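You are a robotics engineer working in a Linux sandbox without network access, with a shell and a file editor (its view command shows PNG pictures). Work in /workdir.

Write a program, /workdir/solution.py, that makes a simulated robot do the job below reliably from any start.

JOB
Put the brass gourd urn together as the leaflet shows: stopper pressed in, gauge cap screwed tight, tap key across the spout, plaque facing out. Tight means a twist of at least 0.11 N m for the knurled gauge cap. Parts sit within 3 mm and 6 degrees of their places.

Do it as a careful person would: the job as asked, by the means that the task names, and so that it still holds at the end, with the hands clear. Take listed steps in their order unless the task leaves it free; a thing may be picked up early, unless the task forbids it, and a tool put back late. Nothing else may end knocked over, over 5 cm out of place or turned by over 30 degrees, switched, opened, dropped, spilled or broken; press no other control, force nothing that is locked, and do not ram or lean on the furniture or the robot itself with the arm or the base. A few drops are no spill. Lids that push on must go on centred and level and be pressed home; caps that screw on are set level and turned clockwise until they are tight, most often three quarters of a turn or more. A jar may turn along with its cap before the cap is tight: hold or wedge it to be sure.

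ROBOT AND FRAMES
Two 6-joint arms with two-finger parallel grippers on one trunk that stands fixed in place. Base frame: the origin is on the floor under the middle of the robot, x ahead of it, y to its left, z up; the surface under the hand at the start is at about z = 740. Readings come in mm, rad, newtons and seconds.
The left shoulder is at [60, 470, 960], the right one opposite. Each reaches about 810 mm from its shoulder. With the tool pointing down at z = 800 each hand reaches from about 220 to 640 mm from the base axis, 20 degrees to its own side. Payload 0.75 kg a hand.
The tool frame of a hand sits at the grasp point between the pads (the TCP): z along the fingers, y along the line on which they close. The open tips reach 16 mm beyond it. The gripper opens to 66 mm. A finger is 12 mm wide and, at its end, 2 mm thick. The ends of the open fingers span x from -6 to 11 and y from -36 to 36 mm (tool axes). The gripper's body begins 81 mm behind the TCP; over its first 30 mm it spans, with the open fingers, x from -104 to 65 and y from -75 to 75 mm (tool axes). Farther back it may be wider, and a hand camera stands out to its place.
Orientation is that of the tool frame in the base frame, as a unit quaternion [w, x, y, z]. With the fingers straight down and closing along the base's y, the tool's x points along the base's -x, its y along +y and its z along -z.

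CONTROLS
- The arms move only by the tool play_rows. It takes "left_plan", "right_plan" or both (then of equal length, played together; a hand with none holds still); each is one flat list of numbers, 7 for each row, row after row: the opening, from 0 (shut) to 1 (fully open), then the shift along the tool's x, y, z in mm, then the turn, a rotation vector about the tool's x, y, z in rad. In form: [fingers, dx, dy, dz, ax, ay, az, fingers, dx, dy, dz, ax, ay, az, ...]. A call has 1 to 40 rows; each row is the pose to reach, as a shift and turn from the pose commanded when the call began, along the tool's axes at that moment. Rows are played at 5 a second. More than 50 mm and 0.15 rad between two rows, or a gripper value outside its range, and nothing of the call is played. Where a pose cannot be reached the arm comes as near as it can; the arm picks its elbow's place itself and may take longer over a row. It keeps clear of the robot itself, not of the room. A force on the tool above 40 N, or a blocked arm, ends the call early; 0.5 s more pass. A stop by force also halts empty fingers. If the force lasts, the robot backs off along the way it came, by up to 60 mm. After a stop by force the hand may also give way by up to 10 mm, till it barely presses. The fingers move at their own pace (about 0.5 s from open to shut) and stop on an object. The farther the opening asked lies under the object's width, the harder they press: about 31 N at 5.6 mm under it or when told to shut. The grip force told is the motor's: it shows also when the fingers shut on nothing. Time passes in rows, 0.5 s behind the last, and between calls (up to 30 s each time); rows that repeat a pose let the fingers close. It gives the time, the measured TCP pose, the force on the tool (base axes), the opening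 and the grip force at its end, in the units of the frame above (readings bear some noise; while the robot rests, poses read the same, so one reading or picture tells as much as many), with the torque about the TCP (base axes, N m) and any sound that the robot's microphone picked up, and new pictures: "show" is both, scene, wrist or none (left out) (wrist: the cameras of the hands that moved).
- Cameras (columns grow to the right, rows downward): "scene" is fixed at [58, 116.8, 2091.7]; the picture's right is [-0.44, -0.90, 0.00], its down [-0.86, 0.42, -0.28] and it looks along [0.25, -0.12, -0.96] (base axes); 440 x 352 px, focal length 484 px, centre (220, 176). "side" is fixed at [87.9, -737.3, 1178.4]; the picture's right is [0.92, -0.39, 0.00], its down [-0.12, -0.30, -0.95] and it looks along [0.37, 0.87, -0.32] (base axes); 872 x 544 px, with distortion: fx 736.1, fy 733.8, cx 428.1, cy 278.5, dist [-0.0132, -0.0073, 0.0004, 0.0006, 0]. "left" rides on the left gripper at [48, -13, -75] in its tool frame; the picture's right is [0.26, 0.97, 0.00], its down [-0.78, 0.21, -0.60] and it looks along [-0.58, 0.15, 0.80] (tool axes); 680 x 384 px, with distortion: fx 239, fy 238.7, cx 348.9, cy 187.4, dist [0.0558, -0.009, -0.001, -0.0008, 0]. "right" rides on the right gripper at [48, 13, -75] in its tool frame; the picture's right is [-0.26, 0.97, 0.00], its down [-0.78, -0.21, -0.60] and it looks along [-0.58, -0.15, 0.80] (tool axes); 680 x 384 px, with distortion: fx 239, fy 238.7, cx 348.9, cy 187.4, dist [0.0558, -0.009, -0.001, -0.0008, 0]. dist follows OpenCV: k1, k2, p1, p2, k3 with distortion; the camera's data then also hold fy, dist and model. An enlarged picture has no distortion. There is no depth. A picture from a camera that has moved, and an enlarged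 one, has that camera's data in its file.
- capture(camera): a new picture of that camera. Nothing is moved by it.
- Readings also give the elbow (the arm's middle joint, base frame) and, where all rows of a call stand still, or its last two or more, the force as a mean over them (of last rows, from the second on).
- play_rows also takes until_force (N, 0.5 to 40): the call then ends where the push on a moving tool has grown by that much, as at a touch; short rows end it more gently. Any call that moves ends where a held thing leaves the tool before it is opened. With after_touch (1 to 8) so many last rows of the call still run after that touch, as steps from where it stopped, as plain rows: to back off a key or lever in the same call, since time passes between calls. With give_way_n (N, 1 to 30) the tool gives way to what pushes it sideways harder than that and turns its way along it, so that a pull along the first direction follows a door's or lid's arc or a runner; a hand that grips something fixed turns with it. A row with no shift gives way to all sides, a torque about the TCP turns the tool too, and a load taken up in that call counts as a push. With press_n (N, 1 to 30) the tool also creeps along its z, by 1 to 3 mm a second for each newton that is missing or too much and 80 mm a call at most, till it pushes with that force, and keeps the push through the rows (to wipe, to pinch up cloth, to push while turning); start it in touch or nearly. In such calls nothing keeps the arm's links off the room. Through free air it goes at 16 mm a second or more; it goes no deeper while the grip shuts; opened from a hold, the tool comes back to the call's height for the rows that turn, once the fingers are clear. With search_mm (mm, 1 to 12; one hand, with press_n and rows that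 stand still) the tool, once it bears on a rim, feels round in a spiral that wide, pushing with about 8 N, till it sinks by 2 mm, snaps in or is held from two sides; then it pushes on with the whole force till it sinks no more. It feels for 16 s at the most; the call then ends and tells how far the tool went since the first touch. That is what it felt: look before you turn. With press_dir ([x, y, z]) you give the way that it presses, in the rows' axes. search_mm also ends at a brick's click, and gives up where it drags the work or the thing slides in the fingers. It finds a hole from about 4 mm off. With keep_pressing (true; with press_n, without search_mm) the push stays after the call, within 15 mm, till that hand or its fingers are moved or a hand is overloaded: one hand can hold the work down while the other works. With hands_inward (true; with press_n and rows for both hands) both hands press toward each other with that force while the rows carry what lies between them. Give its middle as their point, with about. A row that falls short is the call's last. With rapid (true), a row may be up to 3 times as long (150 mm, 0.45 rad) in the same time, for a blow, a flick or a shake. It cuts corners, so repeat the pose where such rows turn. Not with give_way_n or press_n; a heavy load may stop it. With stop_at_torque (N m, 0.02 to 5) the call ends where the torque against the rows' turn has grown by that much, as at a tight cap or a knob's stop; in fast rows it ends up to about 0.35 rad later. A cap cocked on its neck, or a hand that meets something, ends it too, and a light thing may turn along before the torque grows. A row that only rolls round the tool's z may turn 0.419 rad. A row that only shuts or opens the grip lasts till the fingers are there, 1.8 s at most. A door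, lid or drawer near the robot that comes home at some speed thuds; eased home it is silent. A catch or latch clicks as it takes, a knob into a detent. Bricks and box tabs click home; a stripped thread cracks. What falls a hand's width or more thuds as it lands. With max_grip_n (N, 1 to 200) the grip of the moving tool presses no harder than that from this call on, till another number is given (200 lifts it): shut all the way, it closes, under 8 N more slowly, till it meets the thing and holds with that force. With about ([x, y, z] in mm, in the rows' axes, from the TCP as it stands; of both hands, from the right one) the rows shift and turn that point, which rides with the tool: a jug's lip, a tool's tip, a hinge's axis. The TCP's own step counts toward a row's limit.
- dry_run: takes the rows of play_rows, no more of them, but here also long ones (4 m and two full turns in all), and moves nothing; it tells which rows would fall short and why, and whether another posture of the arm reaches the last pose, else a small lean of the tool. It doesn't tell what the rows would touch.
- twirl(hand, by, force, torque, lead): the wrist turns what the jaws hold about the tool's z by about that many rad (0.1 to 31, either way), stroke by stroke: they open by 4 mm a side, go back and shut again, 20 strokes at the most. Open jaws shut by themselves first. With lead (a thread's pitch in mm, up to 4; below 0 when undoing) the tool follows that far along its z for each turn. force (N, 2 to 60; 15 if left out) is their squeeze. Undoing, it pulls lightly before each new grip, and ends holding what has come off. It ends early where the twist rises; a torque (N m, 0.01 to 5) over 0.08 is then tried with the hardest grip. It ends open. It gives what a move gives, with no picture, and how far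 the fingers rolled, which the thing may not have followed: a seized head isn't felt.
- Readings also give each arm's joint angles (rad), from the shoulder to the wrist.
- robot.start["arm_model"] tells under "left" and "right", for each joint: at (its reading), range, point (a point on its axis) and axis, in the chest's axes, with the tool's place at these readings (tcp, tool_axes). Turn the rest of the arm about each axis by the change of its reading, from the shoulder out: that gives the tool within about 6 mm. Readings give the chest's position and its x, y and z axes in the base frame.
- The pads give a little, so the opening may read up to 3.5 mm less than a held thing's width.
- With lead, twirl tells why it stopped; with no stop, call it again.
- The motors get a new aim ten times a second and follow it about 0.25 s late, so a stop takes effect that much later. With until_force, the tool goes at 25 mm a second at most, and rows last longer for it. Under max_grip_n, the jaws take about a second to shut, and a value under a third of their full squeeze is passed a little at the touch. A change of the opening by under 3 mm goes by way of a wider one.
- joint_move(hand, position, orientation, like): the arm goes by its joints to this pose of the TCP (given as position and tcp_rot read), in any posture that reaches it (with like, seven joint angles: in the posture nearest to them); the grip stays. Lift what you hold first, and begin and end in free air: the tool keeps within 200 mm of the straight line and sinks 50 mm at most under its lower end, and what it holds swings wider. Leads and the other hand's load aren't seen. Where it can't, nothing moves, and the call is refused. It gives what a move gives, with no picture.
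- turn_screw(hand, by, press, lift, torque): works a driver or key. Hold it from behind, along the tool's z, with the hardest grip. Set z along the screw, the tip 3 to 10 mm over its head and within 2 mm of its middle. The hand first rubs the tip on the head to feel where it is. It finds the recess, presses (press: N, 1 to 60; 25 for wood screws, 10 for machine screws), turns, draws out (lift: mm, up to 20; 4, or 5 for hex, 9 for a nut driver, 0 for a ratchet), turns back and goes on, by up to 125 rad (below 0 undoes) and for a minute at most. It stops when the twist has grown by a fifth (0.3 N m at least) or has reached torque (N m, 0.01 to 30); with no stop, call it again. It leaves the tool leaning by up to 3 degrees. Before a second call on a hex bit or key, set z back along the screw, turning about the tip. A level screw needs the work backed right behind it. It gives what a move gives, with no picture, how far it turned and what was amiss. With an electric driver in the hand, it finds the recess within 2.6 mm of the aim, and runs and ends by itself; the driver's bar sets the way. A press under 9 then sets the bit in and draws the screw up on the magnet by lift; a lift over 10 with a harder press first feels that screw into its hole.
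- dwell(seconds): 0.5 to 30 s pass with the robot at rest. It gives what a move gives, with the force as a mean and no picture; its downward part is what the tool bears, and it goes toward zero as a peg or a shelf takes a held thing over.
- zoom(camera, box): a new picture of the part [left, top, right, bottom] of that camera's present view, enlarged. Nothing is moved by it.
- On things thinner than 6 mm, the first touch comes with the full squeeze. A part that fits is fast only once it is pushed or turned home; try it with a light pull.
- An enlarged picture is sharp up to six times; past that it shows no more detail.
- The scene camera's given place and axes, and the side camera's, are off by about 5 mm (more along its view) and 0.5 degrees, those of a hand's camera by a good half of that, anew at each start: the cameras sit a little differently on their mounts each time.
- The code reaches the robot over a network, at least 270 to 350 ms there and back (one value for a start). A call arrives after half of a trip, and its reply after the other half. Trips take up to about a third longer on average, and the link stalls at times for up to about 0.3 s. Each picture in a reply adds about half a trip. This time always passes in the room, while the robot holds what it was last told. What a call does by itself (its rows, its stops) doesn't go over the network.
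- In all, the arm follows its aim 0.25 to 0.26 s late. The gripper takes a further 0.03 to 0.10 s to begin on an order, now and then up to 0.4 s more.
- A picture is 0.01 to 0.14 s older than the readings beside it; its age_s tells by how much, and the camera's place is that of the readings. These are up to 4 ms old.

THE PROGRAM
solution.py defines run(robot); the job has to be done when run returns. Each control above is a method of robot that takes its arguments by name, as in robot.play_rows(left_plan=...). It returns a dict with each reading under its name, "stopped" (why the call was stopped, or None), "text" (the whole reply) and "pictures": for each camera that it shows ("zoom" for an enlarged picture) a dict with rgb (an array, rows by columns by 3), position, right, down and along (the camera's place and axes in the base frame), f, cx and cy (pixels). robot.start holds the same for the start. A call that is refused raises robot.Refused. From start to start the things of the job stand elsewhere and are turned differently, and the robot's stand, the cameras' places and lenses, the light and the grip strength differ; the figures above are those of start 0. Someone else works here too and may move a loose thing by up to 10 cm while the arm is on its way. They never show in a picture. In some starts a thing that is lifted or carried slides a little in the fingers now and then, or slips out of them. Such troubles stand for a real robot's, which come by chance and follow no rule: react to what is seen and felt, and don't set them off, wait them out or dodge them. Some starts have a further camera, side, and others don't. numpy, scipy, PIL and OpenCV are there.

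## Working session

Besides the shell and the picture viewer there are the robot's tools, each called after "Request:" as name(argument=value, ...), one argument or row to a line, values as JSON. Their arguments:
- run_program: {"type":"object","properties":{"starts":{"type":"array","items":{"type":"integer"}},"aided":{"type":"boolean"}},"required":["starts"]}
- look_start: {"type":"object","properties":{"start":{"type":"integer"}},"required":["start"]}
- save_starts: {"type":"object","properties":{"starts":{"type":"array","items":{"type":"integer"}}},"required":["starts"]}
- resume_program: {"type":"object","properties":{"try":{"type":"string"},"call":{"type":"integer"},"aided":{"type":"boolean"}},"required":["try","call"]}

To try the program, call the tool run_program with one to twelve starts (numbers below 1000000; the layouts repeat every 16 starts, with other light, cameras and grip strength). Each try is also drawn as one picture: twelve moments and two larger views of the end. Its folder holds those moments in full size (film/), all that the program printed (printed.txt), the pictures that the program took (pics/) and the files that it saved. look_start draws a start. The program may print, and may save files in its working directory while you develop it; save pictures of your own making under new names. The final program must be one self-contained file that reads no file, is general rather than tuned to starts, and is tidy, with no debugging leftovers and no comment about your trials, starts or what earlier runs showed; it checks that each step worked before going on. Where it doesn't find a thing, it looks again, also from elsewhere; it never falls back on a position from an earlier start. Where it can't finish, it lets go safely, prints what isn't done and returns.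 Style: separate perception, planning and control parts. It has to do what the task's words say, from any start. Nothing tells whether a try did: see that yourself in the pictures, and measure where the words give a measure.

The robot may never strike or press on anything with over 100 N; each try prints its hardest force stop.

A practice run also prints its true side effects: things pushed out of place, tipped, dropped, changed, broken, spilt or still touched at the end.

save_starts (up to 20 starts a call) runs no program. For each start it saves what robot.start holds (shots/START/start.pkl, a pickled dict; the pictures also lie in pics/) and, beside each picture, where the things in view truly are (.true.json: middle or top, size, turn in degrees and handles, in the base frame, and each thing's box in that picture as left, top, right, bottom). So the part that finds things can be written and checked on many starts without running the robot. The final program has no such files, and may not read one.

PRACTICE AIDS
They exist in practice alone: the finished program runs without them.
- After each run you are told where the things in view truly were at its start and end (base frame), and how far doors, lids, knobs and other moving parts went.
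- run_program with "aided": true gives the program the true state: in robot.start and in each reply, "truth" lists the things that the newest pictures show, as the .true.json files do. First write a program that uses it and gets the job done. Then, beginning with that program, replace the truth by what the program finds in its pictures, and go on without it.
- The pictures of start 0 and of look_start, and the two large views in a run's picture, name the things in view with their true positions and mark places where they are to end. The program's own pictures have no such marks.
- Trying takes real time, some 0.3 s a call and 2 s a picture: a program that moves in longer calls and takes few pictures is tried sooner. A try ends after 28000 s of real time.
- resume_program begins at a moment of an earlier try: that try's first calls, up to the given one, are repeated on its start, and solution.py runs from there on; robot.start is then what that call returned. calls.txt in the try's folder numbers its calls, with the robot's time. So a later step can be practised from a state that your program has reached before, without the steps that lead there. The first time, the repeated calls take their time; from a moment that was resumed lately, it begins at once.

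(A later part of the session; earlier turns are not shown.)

View /workdir/runs/047_start216/film.png

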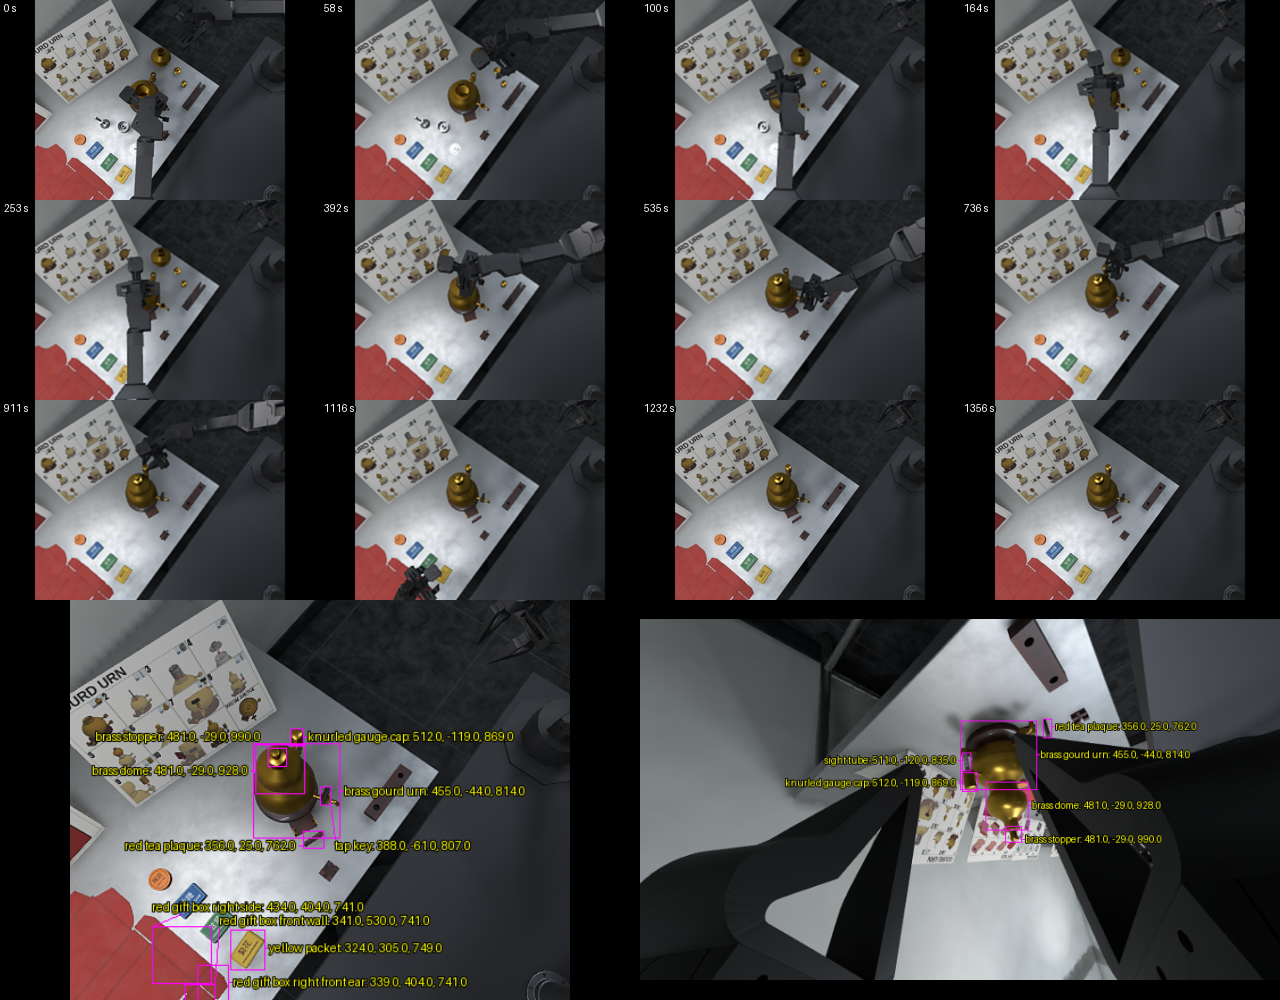

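```bash
cd /workdir; cat src/f_eyes.py
```

```text
# ======================================================================
# Perception III: taking pictures, finding things and keeping track of them
# ======================================================================

TABLE_AREA = (215, 720, -420, 480)
ABSENT_SUPPORT, SEEN_SUPPORT, FOUND_SUPPORT = 0.33, 0.42, 0.52
HOLDERS = {"rack": {"key": shift(0, 0, 4), "tube": shift(100, 0, 4)}, "stand": {"plaque": shift(0, 0, 4)}}
LOOKS = {       # in the order of the search: a point of each thing, and the tint that shows how far round it
    "leaflet": ((0, 0, 0), None, 0), "urn": ((0, 0, 80), "brass", 55), "dome": ((0, 0, 45), "brass", 38),
    "rack": ((50, 0, 21), "dark", 12), "stand": ((0, 0, 14), "dark", 12), "basket": ((0, 0, 30), "plain", 22),
    "disc": ((0, 0, 3), "plain", 22), "stem": ((0, 0, 10), "plain", 21), "stopper": ((0, 0, 15), "brass", 11),
    "cap": ((0, 0, 20), "brass", 10), "key": ((0, 0, 39), "dark", 3), "tube": ((0, 0, 45), None, 0),
    "plaque": ((0, 0, 22), "dark", 2)}


def read_joints(reply, name, kinematics):
    mirror = -1 if name == "left" else 1
    q = np.delete(reply[name + "_joint angles"], 2) * (mirror, 1, 1, mirror, 1, mirror)
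    return kinematics.refine(q, pose(kinematics.tool(q)[:3, :3], reply[name + "_position"]), sigmas(0.15, 0.15, 9, 9))


def levelled(T, height=TABLE_Z):
    return pose(rot_z(heading(T)), (T[0, 3], T[1, 3], height))


def table_grid(step, area=TABLE_AREA):
    x, y = np.meshgrid(np.arange(area[0], area[1], step), np.arange(area[2], area[3], step))
    return np.column_stack([x.ravel(), y.ravel(), np.full(x.size, TABLE_Z)])


def around(point, reach):
    return point[0] - reach, point[0] + reach, point[1] - reach, point[1] + reach


def sweep(view, shape, rest, places, turns, covers):
    """Tries the shape, resting as in `rest`, at all places and turns: the best few base-frame poses."""
    to_camera, rated = inverse(view.camera.pose), []
    distance = np.linalg.norm(apply(to_camera, places), axis=1).mean()
    tolerance = max(2.0 * view.focal / distance, 1.5)
    cells = np.unique((places - places.min(0)) // (0.13 * distance), axis=0, return_inverse=True)[1].ravel()
    for cell in range(cells.max() + 1):
        near = places[cells == cell]
        middle = near.mean(0)
        shifts = ((near - middle) @ to_camera[:3, :3].T).astype(np.float32)
        for turn in turns:
            outline = Outline(view, shape, to_camera @ pose(rot_z(turn), middle) @ rest, covers, samples=100)
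            if outline.count >= 15:
                some = outline.some(70)
                x, y, z = (shifts[:, k, None] + outline.seen[some, k].astype(np.float32) for k in range(3))
                z = view.focal / z
                scores = view.rate(x * z + float(view.centre[0]), y * z + float(view.centre[1]),
                                   outline.normals[some], tolerance)
                rated += [(scores[k], *near[k], turn) for k in np.argsort(-scores)[:12]]
    if not rated:
        return []
    rated = np.array(rated)
    apart = np.column_stack([rated[:, 1:3], 25 * np.cos(rated[:, 4]), 25 * np.sin(rated[:, 4])])
    return [pose(rot_z(rated[k, 4]), rated[k, 1:4]) @ rest for k in distinct_best(rated[:, 0], apart, 14, 5)]


@dataclass
class Guess:
    pose: np.ndarray
    rating: float = 0.0
    match: Match = None

    def differs(self, other, shape):
        """Whether the shape would fill other space in the two poses."""
        return shape.distance(apply(inverse(self.pose) @ other.pose, shape.cloud), 6).max() > 5 or \
            self.pose[:3, 2] @ other.pose[:3, 2] < 0


class Eyes:
    """Keeps the belief about hands and things up to date from pictures."""

    def __init__(self, robot):
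        self.robot, self.belief, start = robot, Belief(), robot.start
        self.table = Frame(self.belief, None, np.eye(4), np.zeros(6))
        self.things = {name: Thing(self.belief, name) for name in SHAPES}
        self.overhead = Frame(self.belief, None, camera_pose(start["pictures"]["scene"]), sigmas(5, 10, 0.5, 0.5))
        self.hands, self.mounts, self.clutter = {}, {}, np.zeros((0, 3))
        self.ground = np.zeros((0, 2))      # places that are known to be on the table
        for name, side in (("left", 1), ("right", -1)):
            kinematics = Kinematics(np.add(start["chest position"], (60, 470 * side, 0)))
            hand = self.hands[name] = Hand(self.belief, name, kinematics, read_joints(start, name, kinematics))
            self.mounts[name] = inverse(hand.pose) @ camera_pose(start["pictures"][name])
            hand.camera = Frame(self.belief, hand, self.mounts[name], sigmas(2.6, 5, 0.3, 0.3))
        for holder, stowed in HOLDERS.items():
            for name, T in stowed.items():
                self.stow(self.things[name], self.things[holder], T)
        self.lettering = np.array([0.0, 3.0])   # evidence that the plaque's front, and its top, are rightly told

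    def known(self):
        return [thing for thing in self.things.values()
                if thing.known and (not isinstance(thing.parent, Thing) or thing.parent.known)]

    def is_loose(self, thing):
        """Whether the thing is neither in the urn nor in a hand."""
        parent = thing.parent
        if isinstance(parent, Thing):
            return parent.name != "urn" and self.is_loose(parent)
        return not isinstance(parent, Hand)

    def laden(self, thing):
        """The thing's shape together with all that is in or on it."""
        riders = [other for other in self.things.values() if other is not thing and other.known and other.on(thing)]
        solids = [solid.moved(inverse(thing.pose) @ rider.pose) for rider in riders for solid in rider.shape.solids]
        return Shape(thing.shape.solids + solids, thing.shape.round, step=8) if riders else thing.shape

    def drawing(self, thing):
        """The shape by which the thing is measured."""
        return LETTERED_PLAQUE if thing.name == "plaque" and self.lettering[0] > 0.5 else thing.shape

    def covers(self, camera, without=()):
        """All that may hide something from the camera, in its axes."""
        found = [(thing.shape, thing.pose) for thing in self.known() if thing not in without] + [(PLATFORM, np.eye(4))]
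        for hand in self.hands.values():
            if hand.camera is camera:
                found += [(shape, hand.pose @ T) for shape, T in hand.pieces()[:2] if hand not in without]
            else:
                found += [(shape, hand.pose @ T) for shape, T in hand.pieces()] + [(hand.limbs(), np.eye(4))]
        back = inverse(camera.pose)
        return [(shape, back @ T) for shape, T in found]

    # ---------------------------------------------------------------- pictures

    def from_above(self, area=TABLE_AREA):
        """The scene camera's picture, four times enlarged where it shows the area."""
        whole = self.robot.capture(camera="scene")["pictures"]["scene"]
        view, (height, width) = View(whole, self.overhead), whole["rgb"].shape[:2]
        places = table_grid(20, (area[0] + 25, area[1] + 40, area[2] + 40, area[3] - 40))
        pixels = view.project(apply(inverse(self.overhead.pose), np.vstack([places, places + 150 * UP])))
        big = cv2.resize(whole["rgb"], None, fx=4, fy=4, interpolation=cv2.INTER_CUBIC).astype(np.float32)
        gains = [1.0]
        for column, row in np.unique(pixels[view.inside(pixels)] // (width / 4, height / 4), axis=0):
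            box_ = [int(v) for v in np.array([column, row, column + 1, row + 1]) * (width, height, width, height) / 4]
            tile = self.robot.zoom(camera="scene", box=box_)["pictures"]["zoom"]
            scale = 4 * whole["f"] / tile["f"]
            offset = 4 * np.array([whole["cx"], whole["cy"]]) - 0.5 - scale * (np.array([tile["cx"], tile["cy"]]) - 0.5)
            placed = cv2.warpAffine(tile["rgb"], np.column_stack([scale * np.eye(2), offset]), big.shape[1::-1],
                                    borderMode=cv2.BORDER_REPLICATE)
            part = slice(4 * box_[1], 4 * box_[3]), slice(4 * box_[0], 4 * box_[2])
            unclipped = np.maximum(big[part], placed[part]).max(2) < 250
            gains.append(big[part][unclipped].mean() / placed[part][unclipped].mean())
            big[part] = placed[part] * gains[-1]
        rgb = np.clip(big / max(gains) + 0.5, 0, 255).astype(np.uint8)
        return View({"rgb": rgb, **{key: 4 * whole[key] for key in ("f", "cx", "cy")}}, self.overhead)

    def from_hand(self, hand, points=None, margin=12):
        """A picture of the hand's camera, enlarged on the base-frame points."""
        lens = self.robot.start["pictures"][hand.name]
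        size = np.array(lens["rgb"].shape[1::-1], float)
        low, high = np.zeros(2), size
        if points is not None:
            seen = apply(inverse(hand.camera.pose), points)
            depth = np.maximum(seen[:, 2:], 40)
            pixels = np.clip(seen[:, :2] / depth * lens["f"] + (lens["cx"], lens["cy"]), 0, size)
            half = size * np.clip(((np.ptp(pixels, axis=0) / 2 + margin * lens["f"] / depth.mean()) / size).max(),
                                  max(0.11 * lens["f"] / depth.mean(), 0.1), 0.5)
            middle = np.clip((pixels.min(0) + pixels.max(0)) / 2, half, size - half)
            low, high = middle - half, middle + half
        picture = self.robot.zoom(camera=hand.name, box=[round(v) for v in (*low, *high)])["pictures"]["zoom"]
        read = camera_pose(picture) @ inverse(self.mounts[hand.name])
        hand.read(hand.kinematics.refine(hand.q, read, sigmas(0.1, 0.1, 0.05, 0.05)))
        hand.age()
        return View(picture, hand.camera)

    # ---------------------------------------------------------------- tracking

    def check(self, view, thing, needed=SEEN_SUPPORT, denied=SEEN_SUPPORT):
        """Measures the thing in the view. True: seen; False: not where it should be; None: hidden or unclear."""
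        expected, J = self.belief.relation(view.camera, thing)
        match = best_match(view, self.drawing(thing), expected, J @ self.belief.cov @ J.T,
                           self.covers(view.camera, [thing]), thing.mishaps)
        if match is None or match.support < needed:
            in_sight = match is not None and match.outline.length > 2.5 * thing.shape.radius
            return False if in_sight and match.support < denied else None
        thing.loosen(match.mishap)
        self.belief.observe(view.camera, thing, match.anchor, match.info, match.pull)
        if thing.name == "plaque":
            self.read_plaque(view, thing, match.pose)
        return True

    def read_plaque(self, view, plaque, T):
        """Tells the plaque's lettered face (its -y) from its plain back, and the heavy upper line of its text
        from the light lower one. Turns its frame round, or over, if need be."""
        middle = plaque.shape.centre
        eye = inverse(T)[:3, 3] - middle
        side, facing = np.sign(eye[1]), abs(unit(eye)[1])
        if view.focal * facing / np.linalg.norm(eye) < 0.8 or facing < 0.3:
            return
        x, z = np.meshgrid(np.arange(-18, 18.1, 0.5), np.arange(-16, 16.1, 0.5))
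        seen = apply(T, middle + np.stack([x, np.full(x.shape, 3.5 * side), z], -1))
        pixels, covers = view.project(seen), self.covers(view.camera, [plaque])
        shown = view.inside(pixels) & uncovered(seen.reshape(-1, 3), covers).reshape(x.shape)
        shown = cv2.erode(shown.astype(np.uint8), np.ones((7, 7), np.uint8)) > 0
        if shown.mean() < 0.35:
            return
        yellow = view.sample(view.lab, pixels) @ np.array([1, -0.5, 1], np.float32)
        strokes = cv2.morphologyEx(yellow, cv2.MORPH_TOPHAT, np.ones((9, 9), np.uint8)) + 0.01
        lettered, both = np.clip(np.log(strokes[shown].mean() / 2.0), -1, 1), shown & shown[::-1] & (z > 0)
        self.lettering[0] -= side * lettered
        if lettered > 0.3 and both.mean() > 0.25:
            self.lettering[1] += np.clip(2 * np.log(strokes[both].mean() / strokes[both[::-1]].mean()), -1, 1)
        for evidence, R in zip(self.lettering, (rot_z(np.pi), rot_y(np.pi))):
            if evidence < 0:
                plaque.reframe(pose(R, middle) @ shift(*-middle))
        self.lettering = np.abs(self.lettering)

    def look(self, hand, wanted=(), points=None):
        """Takes a picture with the hand and measures all that shows in it; tells how the wanted things fared."""
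        view = self.from_hand(hand, points)
        if points is None and hand.held is None:
            self.check_fingers(view, hand)
        return self.measure(view, wanted)

    def measure(self, view, wanted=(), without=None):
        """Measures thing after thing, the largest first. The first also tells where the camera is; if most others
        are then not found, it may have been moved itself, and another order is tried."""
        things = [thing for thing in sorted(self.known(), key=lambda thing: -thing.shape.radius) if thing in wanted
                  or thing.name != "leaflet" and thing is not without and self.shows_well(view, thing)]
        state = [self, self.belief, *self.belief.frames]
        undo, outcome = remember(state), self.measure_each(view, things, wanted)
        later = [thing for thing in things[1:] if not thing.on(things[0])]
        votes = [outcome[thing] for thing in later]
        if votes.count(False) > votes.count(True) and outcome[things[0]]:
            redo = remember(state)
            undo()
            second = self.measure_each(view, later + [thing for thing in things if thing not in later], wanted)
            if [second[thing] for thing in later].count(True) > votes.count(True) + (second[things[0]] is not True):
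                outcome = second
            else:
                redo()
        for thing, shows in outcome.items():
            thing.denials = 0 if shows else thing.denials + (shows is False)
        return [outcome.get(thing) for thing in wanted]

    def measure_each(self, view, things, wanted):
        return {thing: self.check(view, thing) if thing in wanted else self.check(view, thing, 0.55, ABSENT_SUPPORT)
                for thing in things}

    def astray(self):
        """The things on the table that seem to have left their places."""
        return [thing for thing in self.known() if thing.denials > 1 and self.is_loose(thing)]

    def shows_well(self, view, thing):
        T = self.belief.relation(view.camera, thing)[0]
        return Outline(view, thing.shape, T, self.covers(view.camera, [thing]), samples=100).extent > 250

    def check_fingers(self, view, hand):
        """Measures where the hand's camera sits, by the fingers in its picture."""
        expected, J = self.belief.relation(view.camera, hand)
        match = best_match(view, Jaws(hand.opening), expected, J @ self.belief.cov @ J.T, [])
        if match is None or match.support < 0.6:
            return False
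        damping = np.linalg.inv(np.eye(6) + match.info @ np.diag(sigmas(0.4, 0.4, 0.4, 0.4) ** 2))
        self.belief.observe(view.camera, hand, match.anchor, damping @ match.info, damping @ match.pull)
        return True

    # ---------------------------------------------------------------- handling

    def gripped(self, thing, hand, grip):
        """Notes that the fingers have centred the thing between them and that it now rides with the hand."""
        thing.hand_to(hand)
        thing.local[1, 3] -= apply(thing.local, (0, 0, grip.height))[1]
        thing.loosen(thing.doubt(np.array([0.8, 0.5, 0.8, 1.2 * DEG, 2 * DEG, 1.2 * DEG]), hand.pose @ shift(*PAD)))
        hand.held, hand.grip, hand.load = thing, grip, PARTS[thing.name].mass
        hand.read(hand.q)
        hand.strain(1.0)
        self.dangling(hand)

    @staticmethod
    def dangling(hand):
        """Notes that the held thing may slide down or swivel between the pads."""
        thing, pads = hand.held, hand.pose @ shift(*PAD)
        slide = thing.doubt(sigmas(0.2, 4, 0.2, 0), shift(*pads[:3, 3]))
        swivel = thing.doubt(np.array([1.5, 0.7, 1.5, 2.5 * DEG, 8 * DEG, 2.5 * DEG]), pads)
        thing.doubts, thing.mishaps = 0, [(slide, -1.0), (2.5 * slide + swivel, -2.5)]

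    def released(self, hand, in_urn):
        """Notes that the held thing now stands in its seat or on the table. One that is laid down may roll off."""
        thing = hand.held
        if in_urn:
            self.seat(thing, thing.pose)
        elif upright(thing.pose):
            self.stand(thing, levelled(thing.pose), 2, 0 if thing.shape.round else 4)
        else:
            self.mislaid(thing)
        self.emptied(hand)

    def lost(self, hand):
        """Notes that the held thing has left the hand: for its seat or its holder if it was over it,
        else for the table."""
        thing = hand.held
        below = [(parent, T) for parent, T in self.homes(thing) if np.linalg.norm((T - thing.pose)[:2, 3]) < 15]
        if below:
            self.housed(thing, *below[0])
        else:
            self.mislaid(thing)
        self.emptied(hand)

    def homes(self, thing):
        """The places off the table where the thing may stand, each with what it belongs to."""
        places = [("urn", PARTS[thing.name].seat)] if thing.name in PARTS else []
        places += [(holder, stowed[thing.name]) for holder, stowed in HOLDERS.items() if thing.name in stowed]
        return [(self.things[name], self.things[name].pose @ T) for name, T in places]

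    def housed(self, thing, parent, T):
        """Supposes that the thing has dropped into one of its homes."""
        if parent is self.things["urn"]:
            self.seat(thing, T, sure=False)
        else:
            self.stow(thing, parent, T)
        thing.known, thing.doubts, thing.denials = True, 1, 0
        if thing.name == "plaque":
            self.lettering[0] = 0

    def mislaid(self, thing):
        thing.put(self.table, thing.pose, sigmas(10, 10, 10, 10))
        thing.known = False
        if thing.name == "plaque":
            self.lettering[:] = 0

    def seat(self, thing, T, sure=True):
        """Notes that the part has come from the pose T to rest in its seat, or about there."""
        urn, part, turn = self.things["urn"], PARTS[thing.name], 0 if thing.shape.round else 2
        seat = (urn.pose @ part.seat)[:3, 3]
        T = levelled(T, seat[2] + np.clip(T[2, 3] - seat[2], 0, part.proud))
        T[:2, 3] = seat[:2] + np.clip((T[:2, 3] - seat[:2]) / 2, -1, 1)
        thing.put(urn, T, sigmas(0.8, 0.8 + part.proud / 3, 1, turn))
        amiss = sigmas(2.5, 4, 4, 4 * turn) if sure else sigmas(3, part.mouths[-1].height / 2, 5, 8 * turn)
        thing.mishaps = [(thing.doubt(amiss), -4.0)]

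    @staticmethod
    def emptied(hand):
        hand.held, hand.load = None, 0.0
        hand.read(hand.q)
        hand.strain()

    def stand(self, thing, T, place, turn, fallen=False):
        """Notes that the thing rests on the table at T, good to so many mm and degrees.
        One that has fallen there may be propped up, and may roll."""
        level = shift(*apply(T, thing.shape.centre) if fallen else T[:3, 3])
        thing.put(self.table, T, sigmas(place, 0.3 + 1.2 * fallen, 0.1 + 3 * fallen, turn), about=level)
        thing.known, thing.doubts, thing.denials = True, 0, 0
        thing.mishaps = [(thing.doubt(sigmas(4, 2 * fallen, 6 * fallen, 3 * (turn > 0)), about=level),
                          -7.0 if thing.name == "urn" else -4.0)]

    def wrung(self, hand, turn):
        """Allows for a stroke that has lowered the cap and dragged the urn by about so many degrees."""
        urn, cap = self.things["urn"], self.things["cap"]
        urn.loosen(urn.doubt(sigmas(0.5 * turn, 0, 0, turn)))
        cap.loosen(cap.doubt(sigmas(0.1, 0.3, 0.2, 0)))
        hand.strain(0.7)

    # ---------------------------------------------------------------- searching

    def covers_of(self, view, thing):
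        """All that may hide the thing, wherever it is with what it carries."""
        return self.covers(view.camera, [other for other in self.known() if other.on(thing)])

    def free_places(self, view, name, area, height):
        """Places in view that are not taken and show the thing's tint at that height."""
        _, tint, radius = LOOKS[name]
        places = table_grid(3.0, area)
        seen = apply(inverse(view.camera.pose), places + height * UP)
        pixels = view.project(seen)
        keep = view.inside(pixels) & (seen[:, 2] > 60)
        if tint and keep.any():
            width = int(1.6 * radius * view.focal / np.median(seen[keep, 2])) + 1
            share = cv2.blur(view.tints[tint].astype(np.float32), (width, width))
            share = cv2.dilate(share, np.ones((int(12 * view.focal / np.median(seen[keep, 2])) + 1,) * 2))
            keep[keep] = share[tuple(pixels[keep].astype(int).T[::-1])] > (0.75 if radius > 20 else 0.4)
        keep[keep] = uncovered(seen[keep], self.covers_of(view, self.things[name]))
        for thing in (thing for thing in self.known() if not thing.on(self.things[name])):
            local = apply(inverse(thing.pose), places[keep] + 10 * UP)
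            behind = (local[:, 0] > 0) & (np.abs(local[:, 1]) < 210) & (thing.name == "leaflet")
            keep[keep] = (thing.shape.distance(local, 7) > 4) & ~behind
        return places[keep]

    def match_at(self, view, shape, frame, T, sigma, covers):
        """Matches the shape as if it were at T in the base frame, good to `sigma` and fixed to `frame`."""
        expected, about = inverse(view.camera.pose) @ T, adjoint(inverse(T) @ shift(*apply(T, shape.centre)))
        J = adjoint(inverse(T)) @ (frame.jacobian() - view.camera.jacobian())
        cov = J @ self.belief.cov @ J.T + about @ np.diag(sigma ** 2) @ about.T
        return best_match(view, shape, expected, cov, covers)

    def guesses(self, view, name, area, tilts=(0,)):
        """Where on the table the view may show the thing, resting at one of the tilts; the likeliest first."""
        thing, found = self.things[name], []
        shape, covers = self.laden(thing), self.covers_of(view, thing)
        for tilt in tilts:
            rest = shape.resting(tilt) if tilt else np.eye(4)
            point, endless = apply(rest, LOOKS[name][0]), shape.round and tilt % 180 == 0
            turns = [0.0] if endless else np.arange(0, 2 * np.pi, min(5 / shape.radius, 0.15))
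            if name == "leaflet":
                area, turns = (560, 820, -200, 300), np.arange(-25, 26, 1.5) * DEG
            places = self.free_places(view, name, area, point[2])
            sigma = sigmas(3, *(1.5, 4) if tilt else (0.3, 0.1), 0 if endless else 3)
            for T in sweep(view, shape, shift(*-point[:2], 0) @ rest, places, turns, covers) if len(places) else ():
                match = self.match_at(view, shape, self.table, T, sigma, covers)
                if match:
                    shown = match.outline.count / Outline(view, shape, match.pose).count
                    found.append(Guess(T, match.support * min(shown + 0.2, 1), match))
        return sorted(found, key=lambda guess: -guess.rating)

    def find(self, view, name, area=TABLE_AREA):
        """Searches the table for the upright thing, and takes it into the belief if it shows."""
        thing = self.things[name]
        for guess in self.guesses(view, name, area)[:1]:
            if guess.rating > FOUND_SUPPORT:
                self.stand(thing, guess.pose, 40, 0 if thing.shape.round else 20)
                self.belief.observe(view.camera, thing, guess.match.anchor, guess.match.info, guess.match.pull)
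        return thing.known

    def weigh(self, view, thing, guesses):
        """Lets the view bear on rival guesses at the thing's pose, and sorts them. Tells whether it shows the best."""
        held, covers = isinstance(thing.parent, Hand), self.covers_of(view, thing)
        for guess in guesses:
            sigma = sigmas(3, 3, 5, 3) if held else sigmas(3, 1.5, 2.5 if upright(guess.pose) else 5, 4)
            match = guess.match = self.match_at(view, self.drawing(thing), thing.parent, guess.pose, sigma, covers)
            guess.rating += (match.support - 0.45) * min(match.outline.length / 5, 60) if match else 0
            if match and match.support > SEEN_SUPPORT:
                T = view.camera.pose @ match.pose
                sunk = TABLE_Z - apply(T, thing.shape.cloud)[:, 2].min()
                guess.pose = T if held else raised(T, sunk)
        guesses.sort(key=lambda guess: -guess.rating)
        return guesses[0].match is not None

    def find_again(self, view, name):
        """Searches first round the place where the thing was last seen, then all over."""
        last = self.things[name].pose[:3, 3]
        return bool(last.any()) and self.find(view, name, around(last, 135)) or self.find(view, name)

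    @staticmethod
    def stow(thing, holder, T):
        """Notes that the thing stands loosely in a holder."""
        turn = {"key": 4, "plaque": 2}.get(thing.name, 0)
        thing.put(holder, T, sigmas(0.8, 0.4, 1.2, turn))
        thing.known, thing.mishaps = True, [(thing.doubt(sigmas(1.5, 2, 2, 2 * turn)), -4.0)]
        if thing.name == "plaque":      # its slot is open at the ends
            thing.mishaps.append((thing.doubt(np.array([12, 0.3, 1, 0.5 * DEG, 3 * DEG, DEG])), -6.0))

    def note_clutter(self, view):
        """Takes colourful patches that belong to nothing known for low obstacles."""
        mask, back = view.tints["colourful"].astype(np.uint8), inverse(view.camera.pose)
        for thing in self.known():
            hull = cv2.convexHull(view.project(apply(back, thing.cloud())).astype(np.int32))
            cv2.polylines(cv2.fillConvexPoly(mask, hull, 0), [hull], True, 0, 15)
        mask = cv2.morphologyEx(mask, cv2.MORPH_OPEN, np.ones((5, 5), np.uint8))
        places = table_grid(5.0) + 12 * UP
        pixels = view.project(apply(back, places))
        keep = view.inside(pixels)
        self.clutter = places[keep][mask[tuple(pixels[keep].astype(int).T[::-1])] > 0]
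        points = np.vstack([thing.cloud() for thing in self.known()])
        self.ground = np.vstack([self.ground, points[points[:, 2] < TABLE_Z + 8, :2][::5]])
```

```bash
cd /workdir; cat src/e_vision.py
```

```text
# ======================================================================
# Perception II: matching a shape's edges to a picture
# ======================================================================

BINS = 8
EDGE_ERROR, EDGE_RUN = 0.2, 20.0    # an edge may show this far off its model, alike over this length


def camera_pose(picture):
    u, _, vt = np.linalg.svd(np.column_stack([picture["right"], picture["down"], picture["along"]]))
    return pose(u @ vt, picture["position"])


def root(cov):
    values, vectors = np.linalg.eigh(cov)
    return vectors * np.sqrt(np.maximum(values, 0))


class View:
    """An undistorted picture, with the frame of the camera that took it."""

    def __init__(self, picture, camera):
        self.camera, self.focal = camera, float(picture["f"])
        self.centre = np.array([picture["cx"], picture["cy"]]) - 0.5
        self.rgb = picture["rgb"]
        self.size = np.array(self.rgb.shape[1::-1])
        self.lab = cv2.GaussianBlur(cv2.cvtColor(self.rgb.astype(np.float32) / 255, cv2.COLOR_RGB2Lab), (0, 0), 0.8)
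        self.maps = {}

    def project(self, points):
        return points[..., :2] / np.maximum(points[..., 2:], 1) * self.focal + self.centre

    def inside(self, pixels, border=4):
        return np.all((pixels > border) & (pixels < self.size - 1 - border), -1)

    def sample(self, image, pixels):
        pixels = np.asarray(pixels, np.float32)
        return cv2.remap(image, pixels[..., 0], pixels[..., 1], cv2.INTER_LINEAR, borderMode=cv2.BORDER_REPLICATE)

    @cached_property
    def tints(self):
        """Masks of what is brass-coloured, dark and colourful, judged against the table's grey."""
        rgb = cv2.GaussianBlur(self.rgb, (0, 0), 1.2).astype(np.float32) + 4
        few = rgb[::6, ::6].reshape(-1, 3)
        few = few[np.ptp(few, axis=1) < 0.25 * few.max(1)]
        grey = np.median(few[few.sum(1) >= np.percentile(few.sum(1), 70)], 0)
        red, green, blue = cv2.split(rgb / grey.astype(np.float32))
        high, low = np.maximum(red, np.maximum(green, blue)), np.minimum(red, np.minimum(green, blue))
        colourful = (low < 0.62 * high) & (high > 0.3)
        return {"brass": (blue < 0.62 * green) & (green > 0.6 * red) & (green < 1.05 * red), "dark": green < 0.6,
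                "colourful": colourful, "plain": ~colourful}

    @cached_property
    def gaps(self):
        """For each of some directions: how far each pixel lies from an edge that runs that way."""
        smooth = cv2.GaussianBlur(self.lab, (0, 0), 0.8)
        gx, gy = cv2.Sobel(smooth, -1, 1, 0, scale=1 / 8), cv2.Sobel(smooth, -1, 0, 1, scale=1 / 8)
        xx, xy, yy = (cv2.transform(a * b, np.ones((1, 3))) for a, b in ((gx, gx), (gx, gy), (gy, gy)))
        angle, strength = 0.5 * np.arctan2(2 * xy, xx - yy), np.sqrt(xx + yy)
        floor = 100 * max(0.5, 2.5 * np.median(strength[::4, ::4]))
        edges = cv2.Canny(*((100 * strength * f(angle)).astype(np.int16) for f in (np.cos, np.sin)),
                          floor, 1.8 * floor, L2gradient=True) > 0
        gaps = []
        for k in range(BINS):
            others = np.ones(edges.shape, np.uint8)
            others[edges] = np.abs(wrap(angle[edges] - k * np.pi / BINS, np.pi)) > 21 * DEG
            gaps.append(np.minimum(4 * cv2.distanceTransform(others, cv2.DIST_L2, 3), 255).astype(np.uint8))
        return gaps

    def closeness(self, tolerance):
        """Per direction and pixel: how much nearer an edge is than is usual round there."""
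        level = round(3 * np.log2(tolerance))
        if level not in self.maps:
            width = 2 ** (level / 3)
            table = np.round(127 * np.exp(-0.5 * (np.arange(256) / 4 / width) ** 2)).astype(np.uint8)
            near = [cv2.LUT(gap, table) for gap in self.gaps]
            usual = [cv2.blur(n, (int(10 * width) + 15,) * 2) for n in near]
            self.maps = {level: np.array([n.astype(np.int8) - (0.7 * u).astype(np.int8) for n, u in zip(near, usual)])}
            self.maps[level][:, [0, -1]] = self.maps[level][:, :, [0, -1]] = 0
        return self.maps[level]

    def rate(self, columns, rows, normals, tolerance):
        """Rates placings of an outline: one line of columns and rows for each."""
        width, height = self.size
        bins = np.round(np.arctan2(normals[:, 1], normals[:, 0]) * BINS / np.pi).astype(np.int32) % BINS
        cell = np.clip(rows + 0.5, 0, height - 1).astype(np.int32) + bins * np.int32(height)
        cell = cell * np.int32(width) + np.clip(columns + 0.5, 0, width - 1).astype(np.int32)
        return self.closeness(tolerance).ravel()[cell].mean(1, dtype=np.float32) / 127

    def peaks(self, pixels, normals, lines, reach):
        """The strongest edges across each sample, or dark (1) or bright (-1) lines: their offsets
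        and how much each is to be trusted."""
        steps = np.arange(-reach - 2, reach + 3.0)
        across = pixels[:, None] + steps[:, None] * normals[:, None]
        tangent = (normals @ [[0, 1], [-1, 0]])[:, None]
        profile = sum(self.sample(self.lab, across + k * tangent) for k in range(-2, 3)) / 5
        slope = np.linalg.norm(profile[:, 2:] - profile[:, :-2], axis=2) / 2
        light = profile @ np.array([1, -1, 0], np.float32)
        dip = cv2.GaussianBlur(light, (13, 1), 3, borderType=cv2.BORDER_REPLICATE) - light
        slope = np.where(lines[:, None], lines[:, None] * dip[:, 1:-1], slope)
        before, here, after = slope[:, :-2], slope[:, 1:-1], slope[:, 2:]
        strength = np.where((here > before) & (here >= after), here, 0)
        offset = steps[2:-2] + 0.5 * (before - after) / np.minimum(before - 2 * here + after, -1e-6)
        best = np.argsort(-strength, 1)[:, :4]
        offset, strength = np.take_along_axis(offset, best, 1), np.take_along_axis(strength, best, 1)
        return offset, np.clip((strength - 0.4) / 1.6, 0, 1) ** 0.7 * (strength / (strength[:, :1] + 1e-6)) ** 0.3


def uncovered(points, covers):
    """Which points (camera's axes) are not behind one of the covers, given as (shape, pose)."""
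    free, ways = np.ones(len(points), bool), unit(points)
    for shape, T in covers:
        centre = apply(T, shape.centre)
        near = np.flatnonzero(free & (centre @ centre - (ways @ centre) ** 2 < shape.radius ** 2))
        if len(near):
            back = inverse(T)
            free[near] = first_hits(shape.solids, back[:3, 3], apply(back, points[near]))[0] > 0.998
    return free


class Outline:
    """The edges that a view should show of a shape at the pose T (camera's axes)."""

    def __init__(self, view, shape, T, covers=(), samples=400):
        eye = inverse(T)[:3, 3]
        scale = max(apply(T, shape.centre)[2], 50) / view.focal
        step = np.clip(15 * shape.radius / samples, 4 * scale, 12 * scale + 1500 / samples)
        found = []
        for solid in shape.solids:
            where, kinds = solid.pick(eye, step)
            found.append((solid.place(*where), *solid.directions(*where), kinds))
        points, tangents, outward, kinds = map(np.concatenate, zip(*found))
        seen, rim = apply(T, points), kinds == RIM
        keep = np.flatnonzero((seen[:, 2] > 25) & view.inside(view.project(seen)) & shape.shows(points, rim))
        keep = keep[first_hits(shape.solids, eye, points[keep] + 0.25 * outward[keep])[0] > 0.9995]
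        keep = keep[uncovered(apply(T, points[keep] + 0.25 * outward[keep]), covers)]
        self.points, self.seen, self.count = points[keep], seen[keep], len(keep)
        self.pixels, self.lines = view.project(self.seen), 1 * (kinds[keep] == DARK_LINE) - (kinds[keep] == BRIGHT_LINE)
        self.length, self.extent = self.count * step, self.count * step / scale
        self.worth = 1 / (1 + EDGE_RUN / step * (EDGE_ERROR / scale / 1.2) ** 2)
        slant = self.seen[:, :2, None] / self.seen[:, 2:, None]
        lens = np.concatenate([np.tile(np.eye(2), (self.count, 1, 1)), -slant], 2)
        lens = lens @ T[:3, :3] * (view.focal / self.seen[:, 2, None, None])
        self.normals = unit(np.einsum("nij,nj->ni", lens, tangents[keep])) @ [[0, -1], [1, 0]]
        self.motion = np.concatenate([lens, np.cross(self.points[:, None], lens)], 2)
        self.across = np.einsum("ni,nij->nj", self.normals, self.motion)
        self.swell = rim[keep] * np.sign(np.sum(self.across[:, :3] * outward[keep], 1)) * np.hypot(0.25, 0.1 / scale)

    def some(self, count):
        return np.linspace(0, self.count - 1, min(count, self.count)).astype(int)


def distinct_best(scores, places, apart, count):
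    """The numbers of the best scores whose places lie apart."""
    scores, best = scores.copy(), []
    while len(best) < count and scores.max() > (0.6 * best[0][0] if best else 0):
        best.append((scores.max(), scores.argmax()))
        scores[np.linalg.norm(places - places[best[-1][1]], axis=1) < apart] = 0
    return [number for _, number in best]


def likely_moves(view, outline, cov, budget=60000):
    """Tries a grid of moves within the covariance: the best few, and the grid's tolerance in pixels."""
    L, some = root(cov), outline.some(110)
    _, sizes, modes = np.linalg.svd(outline.across @ L / np.sqrt(outline.count), full_matrices=False)
    tolerance = 1.3
    while np.prod(2 * np.round(3 * sizes / tolerance) + 1) > budget:
        tolerance *= 1.15
    counts = np.round(3 * sizes / tolerance)
    grid = np.stack(np.meshgrid(*(np.arange(-n, n + 1) for n in counts)), -1).reshape(-1, 6) * tolerance
    unlikely = np.sum((grid / np.maximum(sizes, tolerance / 2)) ** 2, 1)
    grid, unlikely = grid[unlikely < 13], unlikely[unlikely < 13]
    moves = (grid / np.maximum(sizes, 1e-6) @ modes @ L.T).astype(np.float32)
    columns, rows = (moves @ outline.motion[some, k].T.astype(np.float32) + outline.pixels[some, k].astype(np.float32)
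                     for k in (0, 1))
    scores = view.rate(columns, rows, outline.normals[some], tolerance) - 0.003 * unlikely
    return moves[distinct_best(scores, grid, 2.5 * tolerance, 3)].astype(float), tolerance


class Match:
    """Draws a shape from the pose `start` onto the picture's edges, held by the covariance about `expected`."""

    def __init__(self, view, shape, start, expected, cov, covers, tolerance):
        self.pose, self.support, self.mishap = start, 0.0, 0 * cov
        prior = np.eye(7)
        prior[:6, :6] = np.linalg.inv(cov + np.diag(sigmas(0.02, 0.02, 0.02, 0.02) ** 2))
        for reach, fine in ((int(2.5 * tolerance) + 3, 1.5), (4, 0.9)):
            self.outline = outline = Outline(view, shape, self.pose, covers)
            if outline.count < 15:
                return
            offsets, trust = view.peaks(outline.pixels, outline.normals, outline.lines, reach)
            J, move = np.column_stack([outline.across, outline.swell]), np.zeros(7)
            drawn = prior @ np.append(to_six(inverse(self.pose) @ expected), 0)
            for width in np.geomspace(max(reach / 2.5, fine), fine, 6):
                weights = trust * np.exp(-0.5 * ((offsets - (J @ move)[:, None]) / width) ** 2)
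                best = np.arange(outline.count), weights.argmax(1)
                weighted = J.T * weights[best] / max(width, 1.2) ** 2
                info, pull = weighted @ J, weighted @ offsets[best]
                move = np.linalg.solve(info + prior, pull + drawn)
            self.anchor, self.pose = self.pose, self.pose @ from_six(move[:6])
        self.weights = weights[best]
        self.support = float(self.weights.mean())
        share = info[:6, 6] / (info[6, 6] + 1)
        info, pull = info[:6, :6] - np.outer(share, info[6, :6]), pull[:6] - share * pull[6]
        damping = np.linalg.inv(np.eye(6) / outline.worth + info @ self.model_error(outline.points.mean(0)))
        self.info, self.pull = damping @ info, damping @ pull

    def model_error(self, middle):
        A = adjoint(shift(*middle))
        cov = A @ np.diag(sigmas(0.1, 0.1, 0.15, 0.15) ** 2) @ A.T
        sight = 0.002 * (middle - inverse(self.pose)[:3, 3])
        cov[:3, :3] += np.outer(sight, sight)
        return cov

    def plausibility(self, expected, cov):
        """Log likelihood of such a match, if the thing lay within the covariance about `expected`."""
        before, found = (to_six(inverse(self.anchor) @ T) for T in (expected, self.pose))
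        gain = (found - before) @ (self.pull - self.info @ (found + before) / 2)
        slope, widened = self.pull - self.info @ before, np.eye(6) + self.info @ cov
        return 0.5 * (slope @ cov @ np.linalg.solve(widened, slope) - np.linalg.slogdet(widened)[1]) - gain


def best_match(view, shape, expected, cov, covers, mishaps=()):
    """The most credible match: within the covariance, or widened by one of the mishaps, each given
    as a covariance and its log odds. None if the view shows too little of the shape."""
    outline = Outline(view, shape, expected, covers)
    if outline.count < 15 or outline.extent < 90:
        return None
    cases, matches = [(0 * cov, 0.0), *mishaps], []
    for mishap, _ in cases:
        if all(match.support < 0.85 for match in matches):
            moves, tolerance = likely_moves(view, outline, cov + mishap)
            for rank, move in enumerate(moves if len(moves) else np.zeros((1, 6))):
                apart = [outline.across @ (move - to_six(inverse(expected) @ match.pose)) for match in matches]
                if rank == 0 or all(np.sqrt(np.mean(gap ** 2)) > tolerance for gap in apart):
                    start = expected @ from_six(move)
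                    matches.append(Match(view, shape, start, expected, cov + mishap, covers, tolerance))
    weight = min(outline.length / 5, 120)
    rated = [(weight * match.support + match.plausibility(expected, cov + mishap) + odds, match, mishap)
             for match in matches if match.support > 0 for mishap, odds in cases]
    if not rated:
        return matches[0]
    _, best, best.mishap = max(rated, key=lambda entry: entry[0])
    return best
```

```bash
cd /workdir; cat dev/replay.py; cat m.py; cat shots/*/pics/*scene.true.json shots/*/*scene.true.json 2>/dev/null | grep -o '"name": "[^"]*"' | sort | uniq -c; python m.py 3 47_216 643 645 659
```

```text
# python dev/replay.py RUN_START from to : replays the estimator from the last checkpoint; log to stdout, overlays to /tmp/ov
import sys,glob; sys.path.insert(0,'/workdir/dev')
import rig
from rig import *
import __main__
class Refused(Exception): pass
__main__.Refused=Refused
class Fake:
    def __init__(s,start,pics): s.start,s.pics,s.k=start,pics,0
    def next(s,**k):
        _,S.calls,key,f,meta,truth=s.pics[s.k]; s.k+=1; S.fresh=truth; S.truth.update(truth)
        return {'pictures':{key:dict(meta,rgb=cv2.imread(f))}}
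    zoom=capture=next
def folder(name): r,s=name.split('_'); return f'/workdir/runs/{int(r):03d}_start{s}'
def states(name): return sorted(int(f.split('_')[-1][:-4]) for f in glob.glob(folder(name)+'/state_*.pkl'))
def state(name,k): return pickle.load(open(folder(name)+f'/state_{k}.pkl','rb'))
def all_ops(name):
    if os.path.exists(folder(name)+'/ops.pkl'): return pickle.load(open(folder(name)+'/ops.pkl','rb'))
    j,_,ops,_=state(name,states(name)[-1]); return j.eyes.robot.start,ops
def replay(name,first=0,last=1e9,each=None,quiet=False):
    start,ops=all_ops(name); S.record=False
    k=max(c for c in (int(f.split('_')[-1][:-4]) for f in glob.glob(folder(name)+'/state_*.pkl')) if c<=first)
    job,S.calls,done,S.truth=pickle.load(open(folder(name)+f'/state_{k}.pkl','rb')); E=job.eyes; upgrade(job)
    pics=[o for o in ops if o[0]=='pic']; fake=E.robot=Fake(start,pics); view=None; index={p[1]:k for k,p in enumerate(pics)}
    def dec(x):
        return E.things[x[1]] if x[0]=='T' else E.hands[x[1]] if x[0]=='H' else view if x[0]=='V' else [E.things[n] for n in x[1]] if x[0]=='L' else x[1]
    shown=S.overlays; out=rig.OUT
    for o in ops[len(done):]:
        if o[1]>=last: break
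        S.overlays=shown if o[1]>=first and not quiet else False; rig.OUT=out if o[1]>=first and not quiet else open('/dev/null','w')
        if o[0]=='take': h=E.hands[o[2]]; h.read(o[3]); h.opening=o[4]; S.active=h
        elif o[0]=='op':
            _,S.calls,n,who,a,k=o; a=[dec(x) for x in a]; k={m:dec(x) for m,x in k.items()}
            if n in('look','from_above'): fake.k=index[S.calls+1]
            if n=='find': a_=E.things[a[1]]; a_.known=False
            r=getattr(dec(who) if who else E,n)(*a,**k)
            if n=='from_above': view=r
            if each: each(E,n,a,r)
    rig.OUT=out; S.overlays=shown; job.view=view
    return job
if __name__=='__main__':
    os.makedirs('/tmp/ov',exist_ok=True); S.overlays='/tmp/ov'
    replay(sys.argv[1],*map(int,sys.argv[2:]))
# montage: python m.py cols RUN_START call...   or   python m.py cols files...
import sys,cv2,glob,numpy as np
cols=int(sys.argv[1]); a=sys.argv[2:]
if '/' not in a[0]:
    r,s=a[0].split('_'); a=[f'/workdir/runs/{int(r):03d}_start{s}/v{int(x):04d}.jpg' for x in a[1:]]
ims=[]; W=680 if cols<3 else 500
for f in a:
    i=cv2.imread(f)
    if i is None: print('missing',f); continue
    i=cv2.resize(i,(W,int(i.shape[0]*W/i.shape[1])),interpolation=cv2.INTER_AREA); cv2.putText(i,f.split('/')[-1],(4,14),0,.5,(0,255,255),1); ims.append(i)
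h=max(i.shape[0] for i in ims); ims=[np.pad(i,((0,h-i.shape[0]),(0,0),(0,0))) for i in ims]
while len(ims)%cols: ims.append(0*ims[0])
cv2.imwrite('/tmp/m.png',np.vstack([np.hstack(ims[k:k+cols]) for k in range(0,len(ims),cols)]))
     26 "name": "blue packet"
     32 "name": "brass dome"
     32 "name": "brass gourd urn"
     32 "name": "brass stopper"
      5 "name": "gourd urn leaflet"
     29 "name": "green packet"
     32 "name": "herb basket"
     32 "name": "knurled gauge cap"
     20 "name": "orange tin"
     21 "name": "red gift box right front ear"
     17 "name": "red gift box right side"
     32 "name": "red tea plaque"
     32 "name": "riser stem"
     32 "name": "sight tube"
     32 "name": "spreader disc"
     32 "name": "tap key"
     30 "name": "yellow packet"
```

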